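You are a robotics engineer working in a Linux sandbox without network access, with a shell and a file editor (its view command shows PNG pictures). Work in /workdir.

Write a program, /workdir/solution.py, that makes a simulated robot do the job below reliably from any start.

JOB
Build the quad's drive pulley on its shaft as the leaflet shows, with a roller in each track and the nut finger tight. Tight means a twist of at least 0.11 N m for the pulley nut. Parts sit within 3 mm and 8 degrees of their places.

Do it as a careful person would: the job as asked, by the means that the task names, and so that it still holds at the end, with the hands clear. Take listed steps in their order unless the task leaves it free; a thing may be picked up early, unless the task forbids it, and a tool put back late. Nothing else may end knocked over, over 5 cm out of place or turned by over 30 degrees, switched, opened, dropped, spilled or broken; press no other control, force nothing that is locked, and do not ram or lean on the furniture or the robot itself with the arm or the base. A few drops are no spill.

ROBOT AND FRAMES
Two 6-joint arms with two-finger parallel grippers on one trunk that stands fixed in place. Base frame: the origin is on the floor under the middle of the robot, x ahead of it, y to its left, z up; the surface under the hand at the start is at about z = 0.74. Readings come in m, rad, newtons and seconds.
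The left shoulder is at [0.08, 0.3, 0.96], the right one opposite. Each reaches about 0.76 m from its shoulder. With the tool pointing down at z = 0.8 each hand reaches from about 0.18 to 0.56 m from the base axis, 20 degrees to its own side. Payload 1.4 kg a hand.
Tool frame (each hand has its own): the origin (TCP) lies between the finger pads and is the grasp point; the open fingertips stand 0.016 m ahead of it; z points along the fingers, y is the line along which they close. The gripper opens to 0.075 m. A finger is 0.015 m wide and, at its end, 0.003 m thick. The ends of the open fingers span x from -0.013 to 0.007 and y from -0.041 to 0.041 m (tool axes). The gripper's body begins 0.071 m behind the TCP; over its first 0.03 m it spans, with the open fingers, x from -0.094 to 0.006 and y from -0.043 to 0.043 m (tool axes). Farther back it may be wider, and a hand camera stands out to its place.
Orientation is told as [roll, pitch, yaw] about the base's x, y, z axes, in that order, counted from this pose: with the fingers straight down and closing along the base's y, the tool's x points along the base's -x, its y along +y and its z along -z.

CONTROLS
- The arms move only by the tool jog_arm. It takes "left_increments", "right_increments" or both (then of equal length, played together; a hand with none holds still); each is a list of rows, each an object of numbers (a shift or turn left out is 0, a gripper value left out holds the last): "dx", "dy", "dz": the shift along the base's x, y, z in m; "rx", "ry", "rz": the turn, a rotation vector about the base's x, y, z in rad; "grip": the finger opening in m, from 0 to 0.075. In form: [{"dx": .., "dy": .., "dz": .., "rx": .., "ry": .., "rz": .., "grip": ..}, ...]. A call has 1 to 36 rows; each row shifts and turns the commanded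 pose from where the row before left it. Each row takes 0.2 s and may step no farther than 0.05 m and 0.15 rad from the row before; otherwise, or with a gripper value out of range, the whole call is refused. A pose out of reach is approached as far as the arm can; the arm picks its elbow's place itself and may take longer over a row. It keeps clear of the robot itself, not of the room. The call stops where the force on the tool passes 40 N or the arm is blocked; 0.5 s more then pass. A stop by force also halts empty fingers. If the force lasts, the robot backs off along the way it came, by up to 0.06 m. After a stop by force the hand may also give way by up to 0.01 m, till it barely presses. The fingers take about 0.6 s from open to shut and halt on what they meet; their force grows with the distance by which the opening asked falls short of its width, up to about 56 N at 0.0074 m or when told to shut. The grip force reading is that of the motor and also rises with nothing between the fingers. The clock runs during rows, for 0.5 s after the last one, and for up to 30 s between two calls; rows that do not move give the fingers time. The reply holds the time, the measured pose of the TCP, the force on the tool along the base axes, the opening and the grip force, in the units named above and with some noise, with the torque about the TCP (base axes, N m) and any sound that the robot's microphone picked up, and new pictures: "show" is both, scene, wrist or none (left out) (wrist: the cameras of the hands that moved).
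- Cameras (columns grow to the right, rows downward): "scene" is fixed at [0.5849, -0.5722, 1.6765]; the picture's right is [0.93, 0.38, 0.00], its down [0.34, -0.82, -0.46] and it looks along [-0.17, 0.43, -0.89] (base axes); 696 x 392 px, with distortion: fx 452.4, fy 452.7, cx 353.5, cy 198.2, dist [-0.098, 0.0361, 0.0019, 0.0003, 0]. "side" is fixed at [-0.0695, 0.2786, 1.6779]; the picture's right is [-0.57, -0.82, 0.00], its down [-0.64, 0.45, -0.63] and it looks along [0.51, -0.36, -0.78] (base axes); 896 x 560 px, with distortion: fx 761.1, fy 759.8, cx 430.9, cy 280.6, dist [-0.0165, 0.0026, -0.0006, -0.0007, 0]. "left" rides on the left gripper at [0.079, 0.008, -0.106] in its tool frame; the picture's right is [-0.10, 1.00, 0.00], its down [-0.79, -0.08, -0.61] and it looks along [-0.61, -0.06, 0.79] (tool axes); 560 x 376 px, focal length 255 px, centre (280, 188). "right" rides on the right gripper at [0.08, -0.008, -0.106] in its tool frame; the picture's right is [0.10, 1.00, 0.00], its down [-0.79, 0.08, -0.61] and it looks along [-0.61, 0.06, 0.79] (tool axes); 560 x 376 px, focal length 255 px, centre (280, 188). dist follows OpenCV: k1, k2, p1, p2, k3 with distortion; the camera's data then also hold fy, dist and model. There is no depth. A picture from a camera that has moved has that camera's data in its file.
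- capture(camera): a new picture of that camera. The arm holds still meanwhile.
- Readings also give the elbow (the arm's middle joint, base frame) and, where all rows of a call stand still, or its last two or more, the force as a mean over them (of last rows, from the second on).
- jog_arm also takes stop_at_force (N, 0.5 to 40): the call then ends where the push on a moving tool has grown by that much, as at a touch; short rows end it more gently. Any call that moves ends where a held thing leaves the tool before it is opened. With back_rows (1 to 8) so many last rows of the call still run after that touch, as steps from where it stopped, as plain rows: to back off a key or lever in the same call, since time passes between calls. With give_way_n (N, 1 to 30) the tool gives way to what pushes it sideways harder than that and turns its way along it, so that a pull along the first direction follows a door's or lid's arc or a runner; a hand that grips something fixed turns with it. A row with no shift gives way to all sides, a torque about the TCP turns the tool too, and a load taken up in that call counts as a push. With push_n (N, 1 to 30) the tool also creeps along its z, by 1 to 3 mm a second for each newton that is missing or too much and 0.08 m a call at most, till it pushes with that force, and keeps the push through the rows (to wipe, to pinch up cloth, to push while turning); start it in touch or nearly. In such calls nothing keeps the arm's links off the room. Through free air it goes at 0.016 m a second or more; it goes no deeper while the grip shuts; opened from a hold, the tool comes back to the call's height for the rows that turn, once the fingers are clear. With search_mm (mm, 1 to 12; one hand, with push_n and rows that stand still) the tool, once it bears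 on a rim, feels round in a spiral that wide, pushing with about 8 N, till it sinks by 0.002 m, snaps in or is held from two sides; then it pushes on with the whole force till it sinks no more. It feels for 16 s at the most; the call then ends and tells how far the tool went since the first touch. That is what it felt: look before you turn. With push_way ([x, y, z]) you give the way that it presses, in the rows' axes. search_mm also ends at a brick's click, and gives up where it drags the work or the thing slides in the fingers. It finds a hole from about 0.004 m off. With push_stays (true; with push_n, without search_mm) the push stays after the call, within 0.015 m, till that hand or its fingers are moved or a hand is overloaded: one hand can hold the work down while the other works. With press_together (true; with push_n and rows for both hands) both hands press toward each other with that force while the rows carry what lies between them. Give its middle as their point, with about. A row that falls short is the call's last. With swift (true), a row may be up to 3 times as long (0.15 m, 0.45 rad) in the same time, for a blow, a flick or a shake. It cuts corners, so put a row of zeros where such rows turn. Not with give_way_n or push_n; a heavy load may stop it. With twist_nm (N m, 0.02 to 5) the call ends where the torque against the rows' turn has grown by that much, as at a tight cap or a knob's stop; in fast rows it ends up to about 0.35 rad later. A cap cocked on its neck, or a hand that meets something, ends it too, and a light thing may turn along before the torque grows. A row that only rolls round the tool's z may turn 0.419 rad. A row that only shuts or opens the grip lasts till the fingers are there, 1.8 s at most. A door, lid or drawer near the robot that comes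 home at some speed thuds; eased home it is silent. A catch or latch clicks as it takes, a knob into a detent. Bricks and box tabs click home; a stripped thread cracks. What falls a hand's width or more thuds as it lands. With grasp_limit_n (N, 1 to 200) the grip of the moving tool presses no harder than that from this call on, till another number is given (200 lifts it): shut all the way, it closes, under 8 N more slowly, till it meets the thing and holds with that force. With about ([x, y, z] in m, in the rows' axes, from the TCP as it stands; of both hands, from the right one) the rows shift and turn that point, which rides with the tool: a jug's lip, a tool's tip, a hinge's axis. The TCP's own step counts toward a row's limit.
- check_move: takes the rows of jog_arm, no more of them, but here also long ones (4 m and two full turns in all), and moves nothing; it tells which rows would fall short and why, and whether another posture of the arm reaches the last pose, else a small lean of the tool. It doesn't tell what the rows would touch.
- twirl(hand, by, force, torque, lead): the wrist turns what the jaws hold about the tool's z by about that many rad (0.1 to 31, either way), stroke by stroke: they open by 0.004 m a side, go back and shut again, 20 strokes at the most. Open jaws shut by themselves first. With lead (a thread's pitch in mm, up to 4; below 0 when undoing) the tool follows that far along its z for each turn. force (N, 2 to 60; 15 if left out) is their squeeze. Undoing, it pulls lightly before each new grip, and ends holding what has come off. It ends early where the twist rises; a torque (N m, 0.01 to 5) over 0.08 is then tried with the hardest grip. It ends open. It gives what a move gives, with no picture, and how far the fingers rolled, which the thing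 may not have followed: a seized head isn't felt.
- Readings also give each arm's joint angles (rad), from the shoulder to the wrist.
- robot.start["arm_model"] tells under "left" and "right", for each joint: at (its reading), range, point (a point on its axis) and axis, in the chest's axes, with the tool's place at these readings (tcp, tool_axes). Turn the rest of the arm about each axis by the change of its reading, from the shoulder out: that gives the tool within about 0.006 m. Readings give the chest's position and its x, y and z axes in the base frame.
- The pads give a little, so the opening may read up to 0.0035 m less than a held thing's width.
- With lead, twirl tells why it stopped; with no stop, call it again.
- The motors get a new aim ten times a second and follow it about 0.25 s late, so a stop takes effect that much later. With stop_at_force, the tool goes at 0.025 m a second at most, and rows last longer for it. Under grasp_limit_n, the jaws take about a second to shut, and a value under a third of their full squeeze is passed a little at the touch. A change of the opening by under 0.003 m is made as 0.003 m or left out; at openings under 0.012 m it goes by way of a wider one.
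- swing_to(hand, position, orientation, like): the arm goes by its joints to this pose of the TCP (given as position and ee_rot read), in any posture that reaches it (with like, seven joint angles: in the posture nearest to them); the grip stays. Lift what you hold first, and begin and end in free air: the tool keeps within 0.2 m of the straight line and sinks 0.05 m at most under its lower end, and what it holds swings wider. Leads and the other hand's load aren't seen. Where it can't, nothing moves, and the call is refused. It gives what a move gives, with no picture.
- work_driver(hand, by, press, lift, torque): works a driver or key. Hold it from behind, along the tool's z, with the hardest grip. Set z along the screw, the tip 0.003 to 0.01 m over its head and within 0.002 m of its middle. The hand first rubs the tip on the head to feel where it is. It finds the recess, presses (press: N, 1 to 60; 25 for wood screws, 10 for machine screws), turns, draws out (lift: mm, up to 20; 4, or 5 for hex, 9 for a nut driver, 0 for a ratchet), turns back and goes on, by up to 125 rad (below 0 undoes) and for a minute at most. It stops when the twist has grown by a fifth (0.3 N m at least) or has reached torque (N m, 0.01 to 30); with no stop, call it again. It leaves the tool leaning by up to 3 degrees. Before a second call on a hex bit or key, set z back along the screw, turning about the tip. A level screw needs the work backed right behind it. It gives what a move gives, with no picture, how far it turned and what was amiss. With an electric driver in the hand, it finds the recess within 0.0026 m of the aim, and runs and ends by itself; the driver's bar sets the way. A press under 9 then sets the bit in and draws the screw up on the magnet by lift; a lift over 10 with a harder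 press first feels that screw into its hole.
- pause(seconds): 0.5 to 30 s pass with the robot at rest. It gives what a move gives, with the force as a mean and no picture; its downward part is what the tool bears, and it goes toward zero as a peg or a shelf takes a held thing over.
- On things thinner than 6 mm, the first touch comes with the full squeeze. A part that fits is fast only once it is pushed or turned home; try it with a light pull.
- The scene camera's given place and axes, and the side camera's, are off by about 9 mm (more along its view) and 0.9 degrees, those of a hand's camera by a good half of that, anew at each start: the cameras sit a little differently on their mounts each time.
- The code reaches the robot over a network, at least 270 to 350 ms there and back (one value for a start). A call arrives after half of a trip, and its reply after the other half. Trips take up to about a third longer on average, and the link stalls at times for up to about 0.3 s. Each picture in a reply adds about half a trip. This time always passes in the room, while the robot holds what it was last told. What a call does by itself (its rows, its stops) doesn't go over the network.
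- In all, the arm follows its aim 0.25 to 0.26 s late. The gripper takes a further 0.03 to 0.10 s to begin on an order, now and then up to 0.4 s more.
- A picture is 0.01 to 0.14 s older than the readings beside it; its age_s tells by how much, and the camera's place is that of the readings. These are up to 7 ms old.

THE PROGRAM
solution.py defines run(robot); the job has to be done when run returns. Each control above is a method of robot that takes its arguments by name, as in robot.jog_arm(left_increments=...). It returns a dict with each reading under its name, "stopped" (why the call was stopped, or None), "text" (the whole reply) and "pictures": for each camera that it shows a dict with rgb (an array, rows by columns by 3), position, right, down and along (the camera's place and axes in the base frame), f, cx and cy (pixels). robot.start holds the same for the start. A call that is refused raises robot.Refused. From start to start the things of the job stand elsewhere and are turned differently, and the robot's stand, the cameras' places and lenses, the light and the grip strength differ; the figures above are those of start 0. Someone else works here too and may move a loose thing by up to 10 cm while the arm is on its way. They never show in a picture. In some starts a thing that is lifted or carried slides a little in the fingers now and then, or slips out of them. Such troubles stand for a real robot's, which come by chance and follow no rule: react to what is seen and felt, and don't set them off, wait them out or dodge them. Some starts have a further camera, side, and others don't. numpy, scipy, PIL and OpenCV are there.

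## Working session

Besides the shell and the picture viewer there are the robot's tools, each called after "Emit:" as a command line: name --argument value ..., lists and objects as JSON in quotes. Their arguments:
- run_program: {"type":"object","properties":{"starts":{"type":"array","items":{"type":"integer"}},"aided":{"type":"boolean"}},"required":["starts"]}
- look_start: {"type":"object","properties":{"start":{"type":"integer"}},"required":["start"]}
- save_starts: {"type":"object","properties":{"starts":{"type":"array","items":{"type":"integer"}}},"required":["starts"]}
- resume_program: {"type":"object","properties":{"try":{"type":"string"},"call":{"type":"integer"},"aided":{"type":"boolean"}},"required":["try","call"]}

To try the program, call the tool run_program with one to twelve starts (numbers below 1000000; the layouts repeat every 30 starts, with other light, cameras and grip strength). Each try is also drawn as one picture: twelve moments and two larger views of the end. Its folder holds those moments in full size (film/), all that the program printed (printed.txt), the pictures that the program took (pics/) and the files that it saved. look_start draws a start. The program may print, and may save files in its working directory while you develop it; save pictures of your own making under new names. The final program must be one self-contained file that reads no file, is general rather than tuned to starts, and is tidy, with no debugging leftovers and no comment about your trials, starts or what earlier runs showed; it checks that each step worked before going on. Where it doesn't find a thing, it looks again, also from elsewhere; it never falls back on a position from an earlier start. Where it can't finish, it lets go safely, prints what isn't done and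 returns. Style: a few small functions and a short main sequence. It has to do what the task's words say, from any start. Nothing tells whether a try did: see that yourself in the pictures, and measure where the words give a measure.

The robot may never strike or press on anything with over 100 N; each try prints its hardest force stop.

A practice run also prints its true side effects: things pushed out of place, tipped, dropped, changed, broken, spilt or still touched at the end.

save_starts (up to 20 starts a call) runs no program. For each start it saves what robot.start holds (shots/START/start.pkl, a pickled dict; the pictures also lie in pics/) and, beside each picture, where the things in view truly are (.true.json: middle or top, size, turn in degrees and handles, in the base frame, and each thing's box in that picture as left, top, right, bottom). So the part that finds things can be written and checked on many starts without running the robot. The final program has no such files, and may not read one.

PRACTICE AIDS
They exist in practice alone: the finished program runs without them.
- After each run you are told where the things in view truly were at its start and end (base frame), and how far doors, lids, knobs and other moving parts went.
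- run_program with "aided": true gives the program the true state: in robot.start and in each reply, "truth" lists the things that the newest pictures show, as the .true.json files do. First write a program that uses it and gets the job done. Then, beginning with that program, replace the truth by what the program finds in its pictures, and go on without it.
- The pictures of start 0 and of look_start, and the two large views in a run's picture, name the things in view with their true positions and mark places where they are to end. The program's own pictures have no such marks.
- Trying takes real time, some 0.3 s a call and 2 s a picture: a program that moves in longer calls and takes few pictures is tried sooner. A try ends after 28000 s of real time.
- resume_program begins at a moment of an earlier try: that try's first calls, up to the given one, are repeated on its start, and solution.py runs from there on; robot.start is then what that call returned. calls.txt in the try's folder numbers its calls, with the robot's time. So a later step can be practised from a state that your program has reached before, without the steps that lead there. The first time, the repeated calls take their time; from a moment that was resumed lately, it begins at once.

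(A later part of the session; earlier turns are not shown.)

```bash
cd /workdir; wc -l src/*; cat dev/mk; cat src/h_job.py
```

```text
   95 src/a_geom.py
   74 src/b_shape.py
  104 src/c_models.py
  157 src/d_filter.py
  162 src/e_view.py
   98 src/f_arm.py
  255 src/g_cell.py
  348 src/h_job.py
 1293 total
#!/bin/bash
cd /workdir; if [ "$1" = final ]; then cat src/*.py > solution.py; else cat src/*.py dev/debug.py $1 > solution.py; fi; python -m py_compile solution.py; wc -l solution.py


# ---------------------------------------------------------------- handling

def inspect(cell, part):
    """Looks at a loose part from above and finds it anew, since it may have been moved."""
    for turn in (0, 0, .5, -.5):
        believed = part.place
        arm = cell.use(cell.nearest_arm(believed))
        arm.travel(cell.viewpoint(arm, believed + UP * part.height / 2, arm.azimuth(believed) + turn))
        view = arm.view()
        merit, T = cell.search(view, part, LIKELY - .08, believed)
        if T is not None:
            tipped = 6 if lean(T) > .1 else .3
            part.lay(T, doubt((6, 6, 5 if part.rest else .3), (tipped, tipped, 3)))
            if merit > (LIKELY if turn else FOUND) and part in view.fit(cell.stack + [part], cell.others()):
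                if turn or view.rate(part.shape, part.T, cell.others(part)) > PLAIN:
                    return
    part.known = False
    raise Trouble(f'the {part.name} is not in sight')


def take(cell, arm, part, tilt, heading):
    """Comes down on a part in three steps with a look after each, grips it and lifts it."""
    part.tried.append((arm, tilt))
    part.hang(part.T @ upright(0, 0, 0, heading + part.skew(heading) - part.yaw))
    cell.belief.loosen(part, doubt(.5, 0))
    part.shape, seen = part.close, []
    for height in (.043, .015, .003):
        arm.travel(shifted(part.grasp(heading, tilt), UP * height), grip=part.width + (.016 if part.flats else .022))
        seen.append(cell.look(arm, part))
        if not any(seen[-2:]):
            raise Trouble(f'the {part.name} has been moved')
        heading = part.yaw if part.flats else heading
    arm.settle(part.grasp(heading, tilt), .8 * MM, 4)
    arm.jog(rest=3, grip=0, grasp_limit_n=GENTLE if part in cell.rollers else FIRM)
    if abs(arm.gap - part.width + .001) > .003:
        raise Trouble(f'the fingers missed the {part.name}')
    aside = apply(inv(arm.hand.T), apply(part.T, UP * part.grip))[1]
    part.hang(shifted(part.T, -aside * arm.hand.T[:3, 1]), arm.hand)
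    arm.load, part.taken_at = part, shifted(arm.hand.T, cell.way_out(part))
    arm.settle(shifted(part.taken_at, .025 * UP), .006, speed=.06)
    watch(cell, arm, part)


def watch(cell, arm, part):
    """Sees how the part sits in the fingers, where it may slide, and where the shaft is."""
    cell.belief.loosen(part, doubt((.2, .2, 1), part.radius / .06), about=UP * part.grip)
    view = arm.view()
    if part not in view.fit(cell.stack + [part], cell.others()) and part not in cell.rollers:
        cell.belief.loosen(part, doubt((1.5, 1.5, 3), 5), about=UP * part.grip)
        if not view.fit([part], cell.others()):
            raise Trouble(f'the {part.name} has shifted in the fingers')
    if abs(lean(part.local) - 180 * DEG + abs(part.tried[-1][1])) > 20 * DEG:
        raise Trouble(f'the {part.name} has tipped in the fingers')


def bring(cell, arm, part, seat):
    """Carries the part over its seat. A wide one stops short at first, where it does not hide the shaft."""
    over = part.carried(seat, max(.028 + seat.entry, TABLE + cell.shaft.height + .02 - seat.place[2]))
    if part.radius > .04:
        side = np.sign(arm.azimuth(part.place) - arm.azimuth(seat.place))
        over = turned(over, arm.base, UP * side * .19)
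    arm.travel(over, over[2, 3])
    cell.belief.loosen(arm.hand, doubt(1, .2))
    line_up(cell, arm, part, seat, (.026, .018))


def line_up(cell, arm, part, seat, rises):
    for rise in rises:
        watch(cell, arm, part)
        arm.move(part.carried(seat, seat.entry + rise), speed=.08)


def pressed(arm, part, seat, rise, lag):
    """The hand's aim for a part that lags above this height. It lies nearer, since a pressing arm spreads."""
    return shifted(part.carried(seat, rise), -.35 * max(0, lag) * along(arm.azimuth(seat.place)))


def wriggle(arm, middle, count):
    """Shakes the hand along a cross, wider with each try."""
    size, heading = min(.003 + .002 * count, .009), arm.hand.yaw + count * 45 * DEG
    corners = [shifted(middle, size * along(heading + a * DEG)) for a in (0, 180, 90, 270)]
    arm.move(*corners[:2], middle, *corners[2:], middle, speed=.015, onward=True)


def lower(cell, arm, part, seat, rise=None, shakes=5):
    """Lets the part down until it rests, and wriggles it where it sticks. Tells whether it got to its seat."""
    if rise is None:
        line_up(cell, arm, part, seat, (.011, .006))
        rise = seat.entry + .003
        arm.move(part.carried(seat, rise), speed=.03)
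    stalls = []
    while True:
        before, guided = part.above(seat), part.height > .028 and rise < seat.entry - .007
        rise -= .005
        arm.move(pressed(arm, part, seat, rise, before - rise - .004), speed=.03, onward=True,
                 **({'grasp_limit_n': GENTLE} if guided else {}))
        height = part.above(seat)
        if before - height < .002 and height - rise > (.007 if height < seat.entry + .002 else .013):
            count = sum(stall < height + .004 for stall in stalls)
            if height < SEATED or count == shakes:
                arm.move(pressed(arm, part, seat, height - .003, .003), onward=True)
                return height < SEATED
            wriggle(arm, pressed(arm, part, seat, rise, height - rise), count)
            stalls.append(height)
            rise += .005


def tuck(cell, arm, part, seat):
    """Dips one side of a small part in first, moves that side against what it meets, and levels the part."""
    if part in cell.rollers:
        side = math.copysign(1, wrap(seat.yaw - arm.azimuth(seat.place)))
        dip, path = (17 * side, 0, 0), [(turn * side, (-1.5, y * side, 0)) for turn, y in ((0, -2), (-4, 3), (-3, 1.5))]
    else:
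        out = along(arm.azimuth(seat.place) - seat.yaw)
        dip, path = 12 * np.cross(UP, out), [(0, -3 * out), (0, 0 * out), (0, 0 * out)]
    lower(cell, arm, part, seat.varied(*path[0], dip), shakes=0)
    height = part.above(seat)
    arm.move(pressed(arm, part, seat.varied(*path[1], dip), height - .004, .004),
             pressed(arm, part, seat.varied(*path[1]), height - .006, .005), speed=.025, onward=True)
    return lower(cell, arm, part, seat.varied(*path[2]), height - .004, shakes=5 * (part is cell.washer))


def catch_thread(cell, arm, nut, seat):
    """Sets the nut on the shaft's end, turns it a little, and tells whether it then withstands a light pull."""
    lower(cell, arm, nut, seat, shakes=0)
    down = pressed(arm, nut, seat, seat.entry - .008, .007)
    for count in range(3):
        wriggle(arm, down, count)
        if nut.above(seat) < seat.entry - .0013:
            break
    arm.move(*arc(shifted(down, -.001 * UP), seat.place, seat.sweep * DEG), onward=True)
    seat, height = seat.varied(seat.sweep), nut.above(seat)
    arm.move(nut.carried(seat, height + .016), speed=.03, onward=True)
    if nut.above(seat) > height + .004:
        return False
    arm.move(nut.carried(seat, height), onward=True)
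    return True


def insert(cell, arm, part, seat):
    """Sets the part in. Where it stays high, it is lifted and tried again a little way round the shaft."""
    method = catch_thread if part is cell.nut else tuck if part.height < .02 else lower
    for nudge in NUDGES:
        seated = method(cell, arm, part, seat.varied(nudge))
        cell.jostle(4 if part in cell.rollers else 1.5)
        if seated:
            return
        cell.belief.loosen(part, doubt((1, 1, 1.5), 3), about=UP * part.grip)
        arm.move(shifted(arm.hand.T, UP * (seat.entry + .024 - part.above(seat))), speed=.05, onward=True)
    raise Trouble(f'the {part.name} sticks')


def behold(cell, arm, part, heading):
    """Looks for a part on the shaft, from other sides too if need be."""
    for turn in (0, -.5, .5):
        arm.travel(cell.viewpoint(arm, part.place + UP * part.height, heading + turn, .18))
        if cell.look(arm, part):
            return True
        cell.belief.loosen(arm.hand, doubt(3, .6))
    return False


def let_go(cell, arm, part, seat):
    """Opens, draws back and checks by eye that the part sits at its place."""
    heading = arm.hand.yaw
    rise = seat.entry - .003 if part is cell.nut else 0
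    part.put(seat.T @ upright(0, 0, rise, wrap(part.yaw - seat.yaw)), doubt((.4, .4, .9), (.2, .2, 2)), seat.parent)
    arm.jog(rest=2, grip=part.width + (.007 if part in cell.rollers else .014))
    if part is cell.nut:
        return
    if part in cell.rollers:
        cell.belief.loosen(part, doubt((2, 0, 0), 0))
    if not behold(cell, arm, part, heading) or part.above(seat) > .004:
        raise Trouble(f'the {part.name} does not sit at its place')
    if part in cell.rollers:
        cell.tracks.remove(seat)
    else:
        cell.stack.append(part)


def arc(T, centre, angle):
    return [turned(T, centre, UP * a) for a in np.linspace(0, angle, math.ceil(abs(angle) / .135) + 1)[1:]]


def turn_sheave(cell, arm, angle):
    """Pinches the sliding sheave's rim between two ribs and turns it on the shaft."""
    sheave, centre = cell.sliding, cell.shaft.place
    heading = arm.azimuth(centre) - angle / 2
    side = max((heading - 90 * DEG, heading + 90 * DEG), key=lambda a: abs(wrap(a - sheave.yaw, sheave.period)))
    for tilt in TILTS[1:]:
        pinch = sheave.grasp(heading, tilt, sheave.place + .0475 * along(side) + .004 * UP)
        if all(cell.workable(arm, T, None, -1) for T in (pinch, turned(pinch, centre, UP * angle))):
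            break
    offset = inv(sheave.T) @ pinch
    cell.use(arm).travel(shifted(pinch, .025 * UP), grip=.016)
    cell.look(arm)
    arm.move(shifted(sheave.T @ offset, .008 * UP))
    arm.settle(sheave.T @ offset)
    arm.jog(rest=3, grip=0, grasp_limit_n=FIRM)
    start = arm.hand.yaw
    arm.move(*arc(arm.hand.T, cell.shaft.place, angle))
    sheave.local = sheave.local @ upright(0, 0, 0, wrap(arm.hand.yaw - start))
    cell.belief.loosen(sheave, doubt((.2, .2, 0), (0, 0, 3)))
    arm.jog(rest=2, grip=.014)
    if not behold(cell, arm, sheave, arm.azimuth(centre)):
        raise Trouble('the sliding sheave is not in sight')


def stroke(cell, arm, tilt, start, end):
    """Takes the nut by two flats and turns it clockwise. Tells how far it went and whether it came to a stop."""
    nut = cell.nut
    heading = start + wrap(nut.yaw - start - 10 * DEG, nut.period) + 10 * DEG
    arm.move(*arc(shifted(arm.hand.T, .002 * UP), nut.place, wrap(heading - arm.hand.yaw)), speed=.2)
    cell.look(arm)
    for rise in (.001, .003, -.002):
        arm.settle(shifted(nut.grasp(heading, tilt), UP * rise), 1 * MM)
        arm.jog(rest=3, grip=0, grasp_limit_n=FIRM)
        if abs(arm.gap - nut.width) < .004:
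            break
        arm.jog(rest=2, grip=.033)
    else:
        raise Trouble('the fingers missed the nut')
    heading = arm.hand.yaw
    reply = arm.move(*arc(arm.hand.T, nut.place, wrap(end - heading)), speed=.1, twist_nm=TIGHT)
    angle = wrap(heading - arm.hand.yaw)
    arm.jog(rest=2, grip=.033)
    height = max(nut.seat, nut.local[2, 3] - LEAD * angle / (2 * math.pi))
    nut.local = upright(0, 0, height, heading - angle - cell.shaft.yaw)
    return angle, bool(reply['stopped'])


def tighten(cell):
    """Runs the nut down the thread until it lies on the washer and twice resists the twist."""
    nut, arm = cell.nut, cell.use(cell.nearest_arm(cell.shaft.place))
    azimuth = arm.azimuth(nut.place)
    for half, tilt in itertools.product((60 * DEG, 30 * DEG), TILTS[1:5]):
        if all(arm.reaches(nut.grasp(azimuth + a, tilt)) for a in (-half - 10 * DEG, 0, half + 12 * DEG)):
            break
    arm.travel(shifted(nut.grasp(azimuth, tilt), .025 * UP), grip=.033)
    cell.look(arm)
    arm.move(nut.grasp(azimuth, tilt))
    stops = 0
    for _ in range(int(10 * math.pi / half)):
        angle, stopped = stroke(cell, arm, tilt, azimuth + half - 30 * DEG, azimuth - half)
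        stops = stops + 1 if stopped and angle < 20 * DEG else int(stopped)
        if stops >= 2 and nut.local[2, 3] < nut.seat + .003:
            return
    raise Trouble('the nut is not tight')


def stand_up(cell, part):
    """Takes a part that lies on its side, tips the hand over, and sets the part on its foot near the arm."""
    heading, tilt = bearing(-part.T[:3, 2]), -45 * DEG
    arms = sorted(cell.arms, key=lambda arm: norm(part.place - arm.base))
    for arm, azimuth in itertools.product(arms, np.array([0, 15, -15, 30, -30]) * DEG):
        spot = np.r_[arm.base[:2], TABLE + max(-.002, .012 - part.grip)] + .25 * along(azimuth)
        down = part.grasp(azimuth + math.copysign(80 * DEG, heading - arm.azimuth(part.place)), tilt, spot)
        if (cell.workable(arm, down, part) and cell.workable(arm, part.grasp(heading, tilt), part, -.005, spare=0) and
                all(norm((spot - other.place)[:2]) > other.radius + .05 for other in cell.others(part))):
            take(cell, cell.use(arm), part, tilt, heading)
            part.taken_at = down
            return free_hands(cell, part)
    raise Trouble(f'the {part.name} lies on its side where no hand can take it')


def fetch(cell, part):
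    """Finds and takes the part. Where no hand could bring it to a seat, the sliding sheave is turned first."""
    if not part.known:
        cell.survey([part])
    if not part.known:
        raise Trouble(f'the {part.name} is nowhere in sight')
    inspect(cell, part)
    while part.toppled and len(part.tried) < 8:
        stand_up(cell, part)
        inspect(cell, part)
    for _ in range(4):
        seats = cell.seats(part)
        way = cell.plan(part, seats)
        if way:
            arm, tilt, heading, seat = way
            take(cell, cell.use(arm), part, tilt, heading)
            return arm, seat
        if seats[0].parent is not cell.sliding:
            break
        arm = cell.nearest_arm(part.place)
        wanted = arm.azimuth(cell.shaft.place) + part.skew(arm.azimuth(part.place))
        turn_sheave(cell, arm, np.clip(min((wrap(wanted - seat.yaw) for seat in seats), key=abs), -80 * DEG, 80 * DEG))
    raise Trouble(f'the {part.name} is out of reach')


def free_hands(cell, part):
    """Sets a held part back where it was taken, and opens and raises the hands."""
    for arm in cell.arms:
        if arm.load:
            with contextlib.suppress(Slipped):
                arm.travel(shifted(part.taken_at, .02 * UP), TRAVEL + .03)
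                arm.settle(part.taken_at, .003, 3, speed=.03, grasp_limit_n=GENTLE)
        if arm.hand.place[2] < TRAVEL or part.parent is arm.hand:
            arm.jog(rest=2, grip=arm.gap + .012)
            if part.parent is arm.hand:
                part.hang(part.T)
            arm.move(shifted(arm.hand.T, .03 * UP))
    part.put(upright(*part.place[:2], TABLE + part.rest), doubt(20, 0))


def fit(cell, part):
    """Fetches a part and sets it in its place, starting over where a step fails."""
    for _ in range(5):
        try:
            arm, seat = fetch(cell, part)
            bring(cell, arm, part, seat)
            with contextlib.suppress(Slipped):
                insert(cell, arm, part, seat)
            return let_go(cell, arm, part, seat)
        except Trouble as trouble:
            print(f'Starting over, since {trouble}.')
            free_hands(cell, part)
    raise Trouble(f'the {part.name} could not be fitted')


def build(cell, left):
    cell.survey([cell.finned, cell.sleeve, cell.sliding, cell.rollers[0], cell.ramp, cell.washer, cell.nut])
    tray = cell.rollers[0].T if cell.rollers[0].known else None
    while left:
        if left[0] in cell.rollers and tray is not None:
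            left[0].lay(tray, doubt(20, 0))
        fit(cell, left[0])
        del left[0]
    for _ in range(2):
        with contextlib.suppress(Trouble):
            return tighten(cell)
    tighten(cell)


def run(robot):
    cell = Cell(robot)
    left = cell.parts[1:]
    try:
        build(cell, left)
        print('The pulley is built and its nut is tight.')
    except (Trouble, robot.Refused) as trouble:
        print(f'Stopped, since {trouble}. Not done:', ', '.join([part.name for part in left] + ['tightening the nut']))
    for arm in cell.arms:
        with contextlib.suppress(Trouble, robot.Refused):
            arm.jog(rest=2, grip=max(arm.gap, .033))
            arm.park()
```

```bash
cd /workdir; cat src/g_cell.py src/f_arm.py
```

```text
# ---------------------------------------------------------------- the work place

PAD = np.array([1.7, 0, 11.8]) * MM
HAND_BALLS = np.array([(80, 0, -112, 30), (40, 0, -120, 22), (-44, 0, -140, 45), (-44, 0, -200, 50)] +
                      [(x, side * y, z, r) for side in (-1, 1) for x, y, z, r in
                       ((-15, 30, -92, 22), (-72, 30, -92, 22), (-10, 32, -40, 17), (-40, 36, -55, 19), (0, 25, 5, 9))]) * MM
SURVEY = ((.31, .18, 1.0, 25, 0), (.41, .2, .98, 0, 10), (.45, .15, .96, 25, 24), (.45, .24, .96, 0, 36))
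FOUND, LIKELY, PLAIN, FIRM, GENTLE, SEATED = .62, .54, .2, 200, 14, .006
LEAD, TIGHT = 1.75 * MM, .3
NUDGES = 0, 1.2, -1.2, 0, 2.4, -2.4, 3.6, -3.6
TILTS, SPREAD = np.arange(20, 56, 5) * DEG, np.arange(-60, 61, 15) * DEG


class Part(Frame):
    """Sizes in mm: radius and height, width and height of the grip, and the foot's height at rest and when fitted.

    A part has one shape, or three: as it looks from afar, from close by and once it has left the table.
    """

    def __init__(self, belief, name, shapes, patches, size, grip=(0, 0), rest=0, seat=0, period=None, faceted=False):
        super().__init__(belief, shapes[0])
        self.afar, self.close, self.lifted = (shapes * 3)[:3]
        self.name, self.patches, self.period, self.faceted = name, patches, period and period * DEG, faceted
        self.radius, self.height, self.width, self.grip, self.rest, self.seat = np.r_[size, grip, rest, seat] * MM
        self.known, self.taken_at, self.tried = False, None, []

    def lay(self, T, sigma):
        """Puts the part at a pose in the room, with an uncertainty along the room's axes."""
        self.put(pose(T[:3, 3]), sigma).hang(T)
        self.known = True

    def hang(self, T, parent=None):
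        super().hang(T, parent)
        self.shape = self.lifted if parent else self.afar

    @property
    def yaw(self):
        T = self.T
        return math.atan2(T[1, 0] - T[0, 1], T[0, 0] + T[1, 1])

    @property
    def toppled(self):
        return lean(self.T) > 65 * DEG

    @property
    def flats(self):
        """Whether the jaws have to meet two flat faces."""
        return self.faceted and not self.toppled

    def beds(self):
        """The heights at which the part may lie, with its colours there. Once lifted, it may have fallen."""
        fallen = self.taken_at is not None and self.name in FALLEN_PATCHES
        return [(self.rest, self.patches)] + ([(0, FALLEN_PATCHES[self.name])] if fallen else [])

    def postures(self, place, azimuth):
        """The ways in which the part may lie at a place: level, leaning on the nut's post, or on its side."""
        level = [upright(*place, yaw) for yaw in (np.arange(0, self.period, 3 * DEG) if self.period else [0])]
        if self.name == 'nut' and place[2] > TABLE:
            return level + [shifted(turned(T, place + .005 * UP, 27 * DEG * T[:3, :3] @ along(a * DEG)), -.004 * UP)
                            for T in level for a in range(0, 360, 60)]
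        if self.name in ('nut', 'sleeve') and self.taken_at is not None:
            side = pose((self.height / 2, 0, self.width / 2), rot([0, -90 * DEG, 0]) @ rot(UP * 30 * DEG))
            return level + [upright(*place, azimuth + a * DEG) @ side for a in range(-90, 90, 4)]
        return level

    def headings(self, azimuth):
        """The headings from which a hand can take this part, with no finger on the side that it leans on."""
        if not self.flats:
            return azimuth + SPREAD
        offsets = wrap(self.yaw + np.arange(0, 6.28, self.period) - azimuth)
        return [a for a in azimuth + offsets[abs(offsets) < 100 * DEG] if abs(self.T[:3, 2] @ along(a + 90 * DEG)) < .38]

    def skew(self, heading):
        """How far the part stands turned in a hand that takes it from this heading."""
        return 0.0 if self.flats or not self.period else self.yaw - heading

    def grasp(self, heading, tilt, place=None):
        """The hand's pose that holds the part as it lies, or upright at the given place."""
        foot = self.T @ upright(0, 0, 0, -self.yaw) if place is None else pose(place)
        R = aim(heading, tilt)
        return foot @ pose(UP * self.grip - R @ PAD, R)

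    def above(self, seat):
        return self.place[2] - seat.place[2]

    def carried(self, seat, rise):
        """The hand's pose that holds this part so far above its seat."""
        return shifted(seat.T, UP * rise) @ inv(self.local)


class Seat(Frame):
    """Where a part belongs, how far above that it has to come in, and how far it is turned there."""

    def __init__(self, parent, local, entry, sweep=0.0):
        self.parent, self.local, self.entry, self.sweep = parent, local, entry, sweep

    def varied(self, turn=0.0, shift=(0, 0, 0), dip=(0, 0, 0)):
        """The seat moved round the shaft, shifted and tipped, in degrees and mm."""
        change = pose(np.multiply(shift, MM), rot(np.multiply(dip, -DEG)))
        return Seat(self.parent, upright(0, 0, 0, turn * DEG) @ self.local @ change, self.entry, self.sweep)


class Cell:
    def __init__(self, robot):
        belief = self.belief = Belief()
        self.arms = [Arm(robot, belief, side) for side in ('right', 'left')]
        self.shaft = Part(belief, 'shaft', [shaft_shape()], SHAFT_PATCHES, (8, 120.2))
        self.finned = Part(belief, 'finned sheave', [finned_shape()], FINNED_PATCHES, (55, 30), (29.2, 26.5), seat=22)
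        self.sleeve = Part(belief, 'sleeve', [sleeve_shape(12, COOL, GREY)] + 2 * [sleeve_shape(11.85, ANY, ANY)],
                           SLEEVE_PATCHES, (12, 40), (24, 30), seat=52)
        self.sliding = Part(belief, 'sliding sheave', [sliding_shape()], SLIDING_PATCHES, (55, 38), (33.1, 30.5), 0, 52, 120)
        self.rollers = [Part(belief, 'roller', [roller_shape()], ROLLER_PATCHES, (11, 18), (14, 13.5), 8, 65.8, 180, True)
                        for _ in range(6)]
        self.ramp = Part(belief, 'ramp plate', [ramp_shape()], RAMP_PATCHES, (44, 25), (25.8, 22.5), 0, 77.5, 120)
        self.washer = Part(belief, 'washer', [washer_shape()], WASHER_PATCHES, (14, 4), (28, 2.5), 16, 102.6)
        self.nut = Part(belief, 'nut', 2 * [nut_shape(9.5, COOL, GREY)] + [nut_shape(9.25, SLATE, SLATE)],
                        NUT_PATCHES, (11, 10), (19, 6.5), 16, 106.8, 60, True)
        self.parts = [self.shaft, self.finned, self.sleeve, self.sliding, *self.rollers, self.ramp, self.washer, self.nut]
        self.stack = [self.shaft]
        self.tracks = [Seat(self.sliding, upright(0, 0, 0, a * DEG) @ upright(-.028, 0, .0138), .009) for a in range(30, 360, 60)]

    def others(self, part=None):
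        return [other for other in self.parts if other.known and other is not part]

    def seats(self, part):
        if part in self.rollers:
            return self.tracks
        entry = self.shaft.height - part.seat
        if part is self.ramp:
            return [Seat(self.sliding, upright(0, 0, part.seat - self.sliding.seat, a * DEG), entry) for a in (0, 120, 240)]
        sweep = -60 * (part is self.nut)
        return [Seat(self.shaft, upright(0, 0, part.seat, a * DEG), entry, sweep) for a in range(0, 360, 15)]

    def jostle(self, degrees):
        """The sliding sheave sits loose and may have shifted or turned at a touch."""
        if self.sliding in self.stack:
            self.belief.loosen(self.sliding, doubt((.3, .3, 0), (0, 0, degrees)))

    def use(self, arm):
        for other in self.arms:
            if other is not arm:
                other.park()
        return arm

    def spots(self, view, part, near):
        """The places at which a view's colours fit a part best, away from the other parts, with their scores."""
        for rest, patches in part.beds():
            places = GRID + UP * (TABLE + rest)
            if near is not None:
                places = places[norm(places[:, :2] - near[:2], axis=1) < .14]
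            scores = view.scan(patches, places)
            best = np.argsort(-scores)[:1500]
            places, scores = places[best], scores[best]
            for other in self.others(part):
                scores *= norm(places[:, :2] - other.place[:2], axis=1) > .5 * (part.radius + other.radius)
                if other in self.stack:
                    scores *= ~other.shape.hides(other.T, places + UP * part.height / 2, view.camera.place)
            for _ in range(3):
                yield scores.max(), places[scores.argmax()]
                scores *= norm(places - places[scores.argmax()], axis=1) > 1.5 * part.radius

    def search(self, view, part, least, near=None):
        """The best match for a part in a view by colours and outline: its merit and pose."""
        found = None
        for score, place in self.spots(view, part, near):
            if score + .18 > least:
                postures = part.postures(place, self.nearest_arm(place).azimuth(place))
                T, edges = view.best_posture(part.afar, postures, self.others(part))
                if score + .6 * min(edges, .3) > least:
                    least, found = score + .6 * min(edges, .3), T
        return least, found

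    def survey(self, parts):
        """Looks over the table with both hands for the parts, and calibrates the arms on the shaft's plate."""
        best = dict.fromkeys(parts, LIKELY)
        for arm, (x, y, z, heading, tilt) in itertools.product(self.arms, SURVEY):
            side = np.sign(arm.base[1])
            self.use(arm).travel(pose((x, side * y, z), aim(-side * heading * DEG, tilt * DEG)))
            view = arm.view()
            if not self.shaft.known:
                _, T = self.search(view, self.shaft, FOUND)
                if T is not None:
                    self.shaft.lay(T, doubt((20, 20, .1), (.02, .02, 2)))
            if self.shaft.known:
                view.fit(self.stack, self.others())
            for part in parts:
                best[part], T = self.search(view, part, best[part])
                if T is not None:
                    part.lay(T, doubt(20, 0))

    def look(self, arm, part=None):
        """Fits the work so far and a further part in a new picture. Tells whether that part was seen."""
        bodies = self.stack + [part] * (part not in [None, *self.stack])
        return part in arm.view().fit(bodies, self.others())

    def clearance(self, T, part):
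        """The least distance of the hand and its camera from the table, the robot's body and the other parts."""
        centres, radii = apply(T, HAND_BALLS[:, :3]), HAND_BALLS[:, 3]
        gaps = [centres[:, 2] + 2 * radii * (radii < .01) - TABLE, np.maximum(centres[:, 0] - BODY, centres[:, 2] - BODY_TOP)]
        for other in self.others(part):
            aside = norm(centres[:, :2] - other.place[:2], axis=1) - other.radius
            gaps.append(np.hypot(np.maximum(aside, 0), np.maximum(centres[:, 2] - other.place[2] - other.height, 0)))
        return (np.array(gaps) - radii).min()

    def workable(self, arm, low, part, clearance=.004, rise=.045, spare=.012):
        return self.clearance(low, part) > clearance and all(arm.reaches(T, spare) for T in (shifted(low, UP * rise), low))

    def viewpoint(self, arm, point, heading, distance=.23):
        """A pose from which the camera has a point in the free part of its picture."""
        sight = apply(arm.camera.local, distance * np.array([0, -.34, .94]))
        for turn, tilt, back in itertools.product((0, -.6, .6), (15, 20, 25, 30, 35, 40, 45, 5), (0, .03, .06)):
            R = aim(heading + turn, tilt * DEG)
            T = pose(point - R @ sight + back * (UP - along(heading + turn)), R)
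            if self.workable(arm, T, None, .02):
                return T
        raise Trouble('there is no room to look')

    def way_out(self, part):
        """The shift that takes a loose part out from under the rim of the sheaves on the shaft."""
        apart = (part.place - self.shaft.place) * (1, 1, 0)
        lacking = part.radius + max(other.radius for other in self.stack) + .02 - norm(apart)
        return max(0, lacking) * along(bearing(apart))

    def nearest_arm(self, point):
        return min(self.arms, key=lambda arm: norm((point - arm.base)[:2]))

    def plan(self, part, seats):
        """The easiest arm, tilt and heading with which to take the part, and the seat to which that leads."""
        ways = []
        arms, tilts = ([self.nearest_arm(part.place)], TILTS[1:4]) if part in self.rollers else (self.arms, TILTS)
        for arm, tilt, seat in itertools.product(arms, tilts, seats):
            azimuth = arm.azimuth(part.place)
            for heading in part.headings(azimuth):
                swing = wrap(seat.yaw + seat.sweep * DEG / 2 - part.skew(heading) - arm.azimuth(seat.place))
                effort = abs(tilt - 28 * DEG) + .3 * (abs(heading - azimuth) + abs(swing)) + 2 * norm((part.place - arm.base)[:2])
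                if abs(swing) < 65 * DEG:
                    ways.append((effort + .2 * part.tried.count((arm, tilt)), arm, tilt, heading, seat))

        @functools.cache
        def takes(arm, tilt, heading, spare):
            low = part.grasp(heading, tilt)
            return (self.workable(arm, low, part, spare / 3, spare=spare) and
                    self.workable(arm, shifted(low, self.way_out(part)), part, -1, spare=spare))

        @functools.cache
        def puts(arm, tilt, heading, seat, spare):
            return all(self.workable(arm, part.grasp(heading + turn, tilt, seat.place), part, -1, seat.entry + .02, spare)
                       for turn in {0, seat.sweep * DEG})

        for spare, (_, arm, tilt, heading, seat) in itertools.product((.012, 0), sorted(ways, key=lambda way: way[0])):
            if takes(arm, tilt, heading, spare) and puts(arm, tilt, seat.yaw - part.skew(heading), seat, spare):
                return arm, tilt, heading, seat
        return None


# ---------------------------------------------------------------- arms

class Arm:
    """One arm with its hand and camera. Poses are true ones, as far as the filter knows them."""

    def __init__(self, robot, belief, side):
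        self.robot, self.side, self.chain = robot, side, Chain(belief, robot.start, side)
        self.base, self.fingers_known = self.chain.points[0], False
        self.chain.read(robot.start, side)
        self.home = self.chain.angles
        self.hand = Frame(belief).put(self.chain.T, SLOP, self.chain)
        self.read(robot.start)
        picture = robot.start['pictures'][side]
        axes = Rotation.from_matrix(np.c_[picture['right'], picture['down'], picture['along']]).as_matrix()
        self.camera = Frame(belief).put(pose(picture['position'], axes), doubt((4.7, 3.5, 5.5), .35), self.hand)
        self.table_colour = self.load = None
        self.fingers = Frame(belief).put(self.hand.T, doubt(.2, .1), self.hand)
        self.aimed = self.chain.forward(self.chain.angles)[0]

    def read(self, reply):
        before = self.chain.T
        self.chain.read(reply, self.side)
        self.gap, self.force = reply[self.side + '_finger_gap'], np.array(reply[self.side + '_contact_force'])
        way = norm(step_between(before, self.chain.T) * [1, 1, 1, .15, .15, .15])
        keep = math.exp(-way / .25)
        self.hand.local = nudged(np.eye(4), keep * step_between(np.eye(4), self.hand.local))
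        self.hand.belief.loosen(self.hand, SLOP * math.sqrt(1.02 - keep ** 2), keep)

    def jog(self, steps=(), rest=0, grip=None, **options):
        rows = [dict(zip(('dx', 'dy', 'dz', 'rx', 'ry', 'rz'), step.tolist())) for step in [*steps, *np.zeros((rest, 6))]]
        if grip is not None:
            rows[0]['grip'], self.load = float(np.clip(grip, 0, OPEN)), None
        for first in range(0, len(rows), 36):
            reply = self.robot.jog_arm(**{self.side + '_increments': rows[first:first + 36]}, **options)
            self.read(reply)
            if self.load and self.gap < self.load.width - .005:
                lost, self.load = self.load, None
                raise Slipped(f'the {lost.name} has slipped out')
            if reply['stopped']:
                self.aimed = self.chain.forward(self.chain.angles)[0]
                break
        return reply

    def move(self, *goals, speed=.12, onward=False, **options):
        """Straight moves through the goals, from the measured pose or (onward) from the pose last aimed at."""
        angles = self.chain.angles
        path, steps = [self.aimed if onward else self.chain.forward(angles)[0]], []
        for goal in goals:
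            angles = self.chain.solve(goal @ inv(self.hand.local), angles, .03)
            if angles is None:
                raise Trouble('a pose is out of reach')
            path.append(self.chain.forward(angles)[0])
            step = step_between(*path[-2:])
            rows = math.ceil(max(norm(step[:3]) / (.2 * speed), norm(step[3:]) / min(.14, 1.2 * speed), 1))
            steps += [step / rows] * rows
        self.aimed = path[-1]
        return self.jog(steps, **options)

    def miss(self, goal):
        return step_between(self.hand.T, goal)

    def settle(self, goal, tolerance=1.5 * MM, tries=6, **options):
        """Repeats a move until the soft joints have really brought the hand there."""
        for _ in range(tries):
            if norm(self.miss(goal) * [1, 1, .5, .05, .05, .05]) < tolerance or self.force[2] > 25:
                break
            self.move(goal, **options)

    def view(self):
        picture = self.jog(rest=1, show='wrist')['pictures'][self.side]
        if not self.fingers_known:
            self.fingers.shape = fingers_shape(self.gap)
            self.fingers_known = bool(View(picture, self).fit([self.fingers]))
        return View(picture, self)

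    def travel(self, goal, height=TRAVEL, **options):
        """Up, across and down again."""
        here, top = self.hand.T, max(height, goal[2, 3])
        if norm(self.miss(goal)[:2]) > .025 or norm(self.miss(goal)[3:]) > .15:
            if here[2, 3] < height - .005:
                self.move(shifted(here, UP * (height - here[2, 3])))
            if goal[2, 3] < top - .005:
                self.move(shifted(goal, UP * (top - goal[2, 3])), speed=.16)
        return self.move(goal, speed=.16, **options)

    def park(self):
        goal = pose((.27, self.base[1] * 1.1, 1.0), aim(0, 15 * DEG))
        if norm(self.miss(goal)[:3]) > .06:
            self.travel(goal)

    def azimuth(self, point):
        return bearing(point - self.base)

    def reaches(self, goal, spare=.012):
        """Whether a pose lies within reach with some room to spare."""
        return self.chain.solve(shifted(goal, spare * along(self.azimuth(goal[:3, 3]))), self.home) is not None
```

```bash
cd /workdir; cat src/a_geom.py src/b_shape.py src/c_models.py
```

```text
"""Builds the drive pulley on its shaft.

Outline models of the parts are fitted to the hand cameras' pictures. One filter holds the parts'
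places together with the arms' reading errors, so that every look also calibrates the arms.
The hand that carries a part sees both the part and the shaft, and lets it down by feel.
"""
import contextlib
import functools
import itertools
import math

import cv2
import numpy as np
from scipy.spatial.transform import Rotation

MM, DEG = 0.001, math.pi / 180
TABLE, TRAVEL, OPEN, BODY, BODY_TOP = 0.74, 0.90, 0.075, 0.18, 0.88
SEEN, UNSEEN, EDGE_NOISE, EDGE_BIAS = 0.14, 0.25, 0.8, 0.3
UP = np.array([0.0, 0.0, 1.0])
DOWN = np.diag([-1.0, 1.0, -1.0])
GRID = np.array([(x, y, 0) for x in np.arange(.18, .82, .003) for y in np.arange(-.58, .55, .003)])
inv, norm = np.linalg.inv, np.linalg.norm


class Trouble(Exception):
    """A step did not work."""


class Slipped(Trouble):
    """A part has left the fingers."""


# ---------------------------------------------------------------- geometry

def rot(vector):
    return cv2.Rodrigues(np.array(vector, float))[0]


def rot_vector(R):
    return Rotation.from_matrix(R).as_rotvec()


def pose(p=(0, 0, 0), R=None):
    T = np.eye(4)
    T[:3, 3] = p
    if R is not None:
        T[:3, :3] = R
    return T


def upright(x, y, z, yaw=0.0):
    return pose((x, y, z), rot(UP * yaw))


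def apply(T, points):
    return points @ T[:3, :3].T + T[:3, 3]


def shifted(T, by):
    return pose(T[:3, 3] + by, T[:3, :3])


def nudged(T, step):
    return pose(T[:3, 3] + step[:3], rot(step[3:]) @ T[:3, :3])


def step_between(A, B):
    return np.r_[B[:3, 3] - A[:3, 3], rot_vector(B[:3, :3] @ A[:3, :3].T)]


def turned(T, centre, vector):
    return pose(centre, rot(vector)) @ pose(-np.asarray(centre)) @ T


def wrap(angle, period=2 * math.pi):
    return (angle + period / 2) % period - period / 2


def bearing(v):
    return math.atan2(v[1], v[0])


def along(angle):
    return np.array([math.cos(angle), math.sin(angle), 0.0])


def lean(T):
    return math.acos(min(1.0, max(-1.0, T[2, 2])))


def aim(heading, tilt):
    """Tool axes: the jaws close level, the fingers lean out along the heading by the tilt."""
    return rot(UP * heading) @ rot([0, -tilt, 0]) @ DOWN


# ---------------------------------------------------------------- outline models (mm)

# How a material differs from what lies beside it: in lightness, coolness and greenness.
ANY, LIGHT, DARK, GREY = (0, 0, 0), (1, 0, 0), (-1, 0, 0), (.7, 1, 0)
COOL, BRASS, GREEN, SOOT, SLATE = (0, 1.3, 0), (0, -1.3, 0), (0, 0, 3), (-.7, .5, -1), (-.8, 1, 0)


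def ring(r, z, count, look, inward=(-1, 0)):
    """Edge samples as rows of: point, direction, the side on which the material lies, its look."""
    a = (np.arange(count) + .5) * 2 * math.pi / count
    out = np.c_[np.cos(a), np.sin(a), 0 * a]
    return np.c_[r * out + z * UP, np.cross(UP, out), inward[0] * out + inward[1] * UP, np.tile(look, (count, 1))]


def line(a, b, count, look, inward=(0, 0, 1)):
    span = np.subtract(b, a)
    points = a + np.outer((np.arange(count) + .5) / count, span)
    return np.c_[points, np.tile(np.r_[span / norm(span), inward, look], (count, 1))]


def spun(edges, degrees):
    rows = np.vstack(edges)
    return np.vstack([np.c_[(rows[:, :9].reshape(-1, 3) @ rot(UP * a * DEG).T).reshape(-1, 9), rows[:, 9:]]
                      for a in degrees])


def mirrored(edges):
    rows = np.vstack(edges)
    return np.vstack([rows, rows * ([1, -1, 1] * 3 + [1, 1, 1])])


class Shape:
    """Fixed edges, the flanks of cones and of a slab, and a round hull that hides what is behind it."""

    def __init__(self, edges, hull=(), cones=(), slab=None, laid=np.eye(4)):
        self.fixed, self.cones, self.slab, self.laid = np.vstack(edges), cones, slab, laid
        self.hull = np.reshape(hull, (-1, 2)) * MM

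    def edges(self, eye):
        rows, eye = [self.fixed], eye / MM
        for (r0, z0, r1, z1, look), side in itertools.product(self.cones, (-1, 1)):
            touch = (r0 + (r1 - r0) * (eye[2] - z0) / (z1 - z0)) / (norm(eye[:2]) + 1e-9)
            if abs(touch) < .9:
                out = along(bearing(eye) + side * math.acos(touch))
                count = int(np.clip(math.hypot(r1 - r0, z1 - z0) / 2, 4, 16))
                rows.append(line(r0 * out + z0 * UP, r1 * out + z1 * UP, count, look, -out))
        for k, side in itertools.product((0, 1) if self.slab else (), (-1, 1)):
            out, half = side * np.eye(3)[k], .96 * self.slab[1 - k] * np.eye(3)[1 - k]
            middle = out * self.slab[k] + UP * self.slab[2] * (eye @ out < self.slab[k])
            rows.append(line(middle - half, middle + half, 28, GREEN, -out))
        rows = np.vstack(rows)
        rows[:, :3] *= MM
        return rows

    def hides(self, T, points, eye):
        points, eye = (apply(inv(T @ self.laid), p) for p in (points, eye))
        ray = (eye - points) / norm(eye - points, axis=1)[:, None]
        hidden = np.zeros(len(points), bool)
        for (r0, z0), (r1, z1) in zip(self.hull[:-1], self.hull[1:]):
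            if z0 == z1:
                t = (z0 - points[:, 2]) / (ray[:, 2] + 1e-12)
                r = norm(points[:, :2] + t[:, None] * ray[:, :2], axis=1)
                hidden |= (t > 1.5 * MM) & (r > min(r0, r1)) & (r < max(r0, r1))
                continue
            slope = (r1 - r0) / (z1 - z0)
            r, dr = r0 + slope * (points[:, 2] - z0), slope * ray[:, 2]
            a = (ray[:, :2] ** 2).sum(1) - dr * dr + 1e-12
            b = (points[:, :2] * ray[:, :2]).sum(1) - r * dr
            root = b * b - a * ((points[:, :2] ** 2).sum(1) - r * r)
            for side in (-1, 1):
                t = (side * np.sqrt(abs(root)) - b) / a
                z = points[:, 2] + t * ray[:, 2]
                hidden |= (root > 0) & (t > 1.5 * MM) & (z > min(z0, z1)) & (z < max(z0, z1))
        return hidden


def shaft_shape():
    hull = [(15, 6), (15, 21), (7, 21), (7, 100.5), (5.8, 100.5), (5.8, 120.2), (0, 120.2)]
    return Shape([ring(15, 6, 20, SOOT), ring(15, 21, 20, ANY), ring(5.6, 120.2, 10, ANY)], hull,
                 [(15, 6, 15, 21, SOOT), (7, 21, 7, 100, ANY)], (61.7, 75.6, 6))


def finned_shape():
    return Shape([ring(55, 8.8, 72, GREY), ring(14.6, 20.7, 28, BRASS), ring(14.4, 29.7, 28, BRASS),
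                  ring(7.3, 30, 20, LIGHT, (1, 0))],
                 [(15, 0), (55, 7), (55, 8.8), (14.6, 20.7), (14.6, 30), (7.3, 30)], [(14.6, 21, 14.6, 30, BRASS)])


def sleeve_shape(r, flank, top):
    return Shape([ring(r - .2, 0.5, 20, flank), ring(r - .1, 39, 32, top), ring(7.4, 39.4, 24, LIGHT, (1, 0))],
                 [(r, 0), (r, 39.4), (7.3, 39.4)], [(r, 1, r, 39, flank)])


def sliding_shape():
    walls = [line((17, 7.6, 22.7), (38, 7.6, 22.7), 6, LIGHT, (0, 1, 0)),
             line((17, 10, 22.7), (38, 10, 22.7), 6, LIGHT, (0, -1, 0))]
    rib = [line((39.2, 1.8, 38), (45.9, 1.8, 38), 5, LIGHT, (0, -1, 0)),
           line((39.2, 0, 38), (39.2, 1.8, 38), 1, LIGHT, (1, 0, 0))]
    rings = [ring(55, 12.9, 48, GREY), ring(49, 38, 64, GREY), ring(45.9, 38, 64, LIGHT, (1, 0)),
             ring(16.55, 36.1, 28, LIGHT), ring(14, 36.1, 28, BRASS)]
    hull = [(15, 0), (55, 11), (55, 12.9), (49, 13.3), (49, 38), (45.9, 38), (45.9, 26.3), (30, 13.8),
            (16.55, 13.8), (16.55, 36.1), (12.3, 36.1)]
    return Shape(rings + [spun([mirrored(walls)], range(30, 360, 60)), spun([mirrored(rib)], (0, 120, 240))], hull)


def ramp_shape():
    slide = [line((35.3, 0, 8.7), (35.3, 9.5, 8.7), 3, SOOT, (1, 0, 0)),
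             line((35.3, 9.55, 8.7), (43.5, 9.55, 8.7), 4, SOOT, (0, -1, 0)),
             line((38.3, 2.5, 8.7), (43.5, 2.5, 8.7), 3, ANY),
             line((43.5, 9.55, 0), (43.5, 9.55, 8.5), 4, SOOT, (0, -1, 0)),
             line((43.5, 2.5, 0), (43.5, 2.5, 8.5), 4, ANY)]
    rim = np.vstack([ring(44, 0, 72, BRASS, (-1, 1)), ring(44, 3.1, 72, BRASS)])
    rim = rim[abs(wrap(np.arctan2(rim[:, 1], rim[:, 0]), 120 * DEG)) > 14 * DEG]
    rings = [rim, ring(12.9, 25, 28, ANY), ring(7.25, 25, 20, ANY)]
    return Shape(rings + [spun([mirrored(slide)], (0, 120, 240))], [(44, 0), (44, 3.1), (12.9, 16.9), (12.9, 25), (7.25, 25)],
                 [(36, 6.65, 12.9, 16.9, BRASS), (12.9, 17, 12.9, 25, BRASS)])


def roller_shape():
    return Shape([ring(8.6, -6.9, 16, COOL, (-1, 3)), ring(8.6, 6.9, 16, COOL, (-1, -3))],
                 [(0, -7), (8.6, -7), (8.6, 7), (0, 7)], [(9, -6, 9, 6, COOL)], laid=pose(9 * MM * UP, rot([90 * DEG, 0, 0])))


def washer_shape():
    return Shape([ring(13.9, 0.7, 32, SOOT), ring(13.9, 3.4, 32, ANY), ring(6.5, 3.4, 16, ANY)],
                 [(13.8, 0), (13.8, 3.4), (6.5, 3.4)])


def nut_shape(flat, foot, top):
    corner = flat * math.tan(30 * DEG)
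    face = [line((flat, -corner, 0), (flat, corner, 0), 5, foot), line((flat, corner, 0), (flat, corner, 10), 4, ANY),
            line((flat, -corner, 10), (flat, corner, 10), 5, top, (-1, 0, 0))]
    return Shape([ring(6, 10, 20, LIGHT, (1, 0)), spun(face, range(30, 360, 60))], [(flat, 0), (flat, 10), (6, 10)])


def fingers_shape(gap):
    edges = np.vstack([line((-5.85, 0, 12.3), (-16.5, 0, .8), 5, DARK, (0, 1, 0)),
                       line((-16.5, 0, .8), (-49.9, 2.3, -36), 14, DARK, (0, 1, 0)),
                       line((6.4, 2.75, 14), (6.5, 7.3, -12), 10, DARK, (0, -1, 0)),
                       line((6.55, 10.45, -20), (6.55, 19.65, -42), 10, DARK, (0, -1, 0)),
                       line((6.4, .3, 14), (6.4, 2.5, 14), 3, DARK, (-1, 0, -1))])
    edges[:, 1] += gap / MM / 2
    return Shape([mirrored([edges])])


def gripper_outlines(gap):
    """Corners of the two fingers and of the gripper's body, in the tool's axes."""
    finger = np.array([(6.4, 0, 15), (6.4, 3, 15), (6.5, 8, -13), (6.5, 27, -56), (6.5, 27, -70), (-75, 0, -70),
                       (-50, 0, -36), (-16.5, 0, 1), (-6, 0, 12.5)]) * MM + (0, gap / 2, 0)
    body = np.array([(6.5, 50, -60), (6.5, -50, -60), (0, -50, -130), (0, 50, -130)]) * MM
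    return finger, finger * (1, -1, 1), body


# Mean and spread of a surface's tint, as logarithms of its ratio to the table's.
WOOD, BOARD = ((0, 0, 0), (.3, .07, .04)), ((-.05, -.33, .06), (.35, .13, .05))
PAINT, BLUE = ((-.48, .4, .46), (.3, .15, .12)), ((-.2, 1.4, -.1), (.45, .5, .15))
ALLOY, CAST = ((.19, .25, -.02), (.25, .08, .04)), ((-.3, .27, -.02), (.25, .08, .04))
GOLD, BRONZE = ((-.2, -.47, .22), (.4, .16, .08)), ((-.4, -.9, .3), (.45, .3, .12))
BUSH, METAL = ((-1.5, -1, .28), (.45, .45, .18)), ((-.2, .25, -.02), (.45, .08, .04))
STEEL, SHINE = ((-.33, .11, 0), (.3, .08, .03)), ((.05, .24, -.02), (.35, .09, .04))
HOLE, BLACK = ((-1.1, .25, -.03), (.45, .2, .06)), ((-.7, .32, -.04), (.35, .15, .05))


def patch(paint, r, z, count=10):
    return paint, ring(r, z, count, ANY)[:, :3] * MM


SHAFT_PATCHES = [patch(PAINT, 54, 6, 16), patch(WOOD, 102, 0, 16), patch(HOLE, 11, 15)]
FINNED_PATCHES = [patch(ALLOY, 45, 12), patch(BRONZE, 11, 28), patch(WOOD, 78, 0)]
SLEEVE_PATCHES = [patch(HOLE, 3, 40, 4), patch(SHINE, 10, 40), patch(STEEL, 6, 8, 6), patch(WOOD, 38, 20)]
SLIDING_PATCHES = [patch(CAST, 40, 30), patch(CAST, 25, 30), patch(BUSH, 7, 36), patch(WOOD, 80, 15)]
RAMP_PATCHES = [patch(GOLD, 30, 9), patch(GOLD, 19, 14), patch(WOOD, 60, 0)]
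ROLLER_PATCHES = [patch(BLUE, 4, 11, 6)]
WASHER_PATCHES = [patch(BLACK, 10.3, 4), patch(BOARD, 1.5, 4, 3), patch(BOARD, 19, -6)]
NUT_PATCHES = [patch(STEEL, 7.5, 6), patch(BOARD, 17, -6)]
FALLEN_PATCHES = {'sleeve': [patch(METAL, 9, 14), patch(WOOD, 29, 12)],
                  'washer': [patch(BLACK, 10.3, 4), patch(WOOD, 20, 0)],
                  'nut': [patch(METAL, 7.5, 10), patch(WOOD, 21, 5)]}
```

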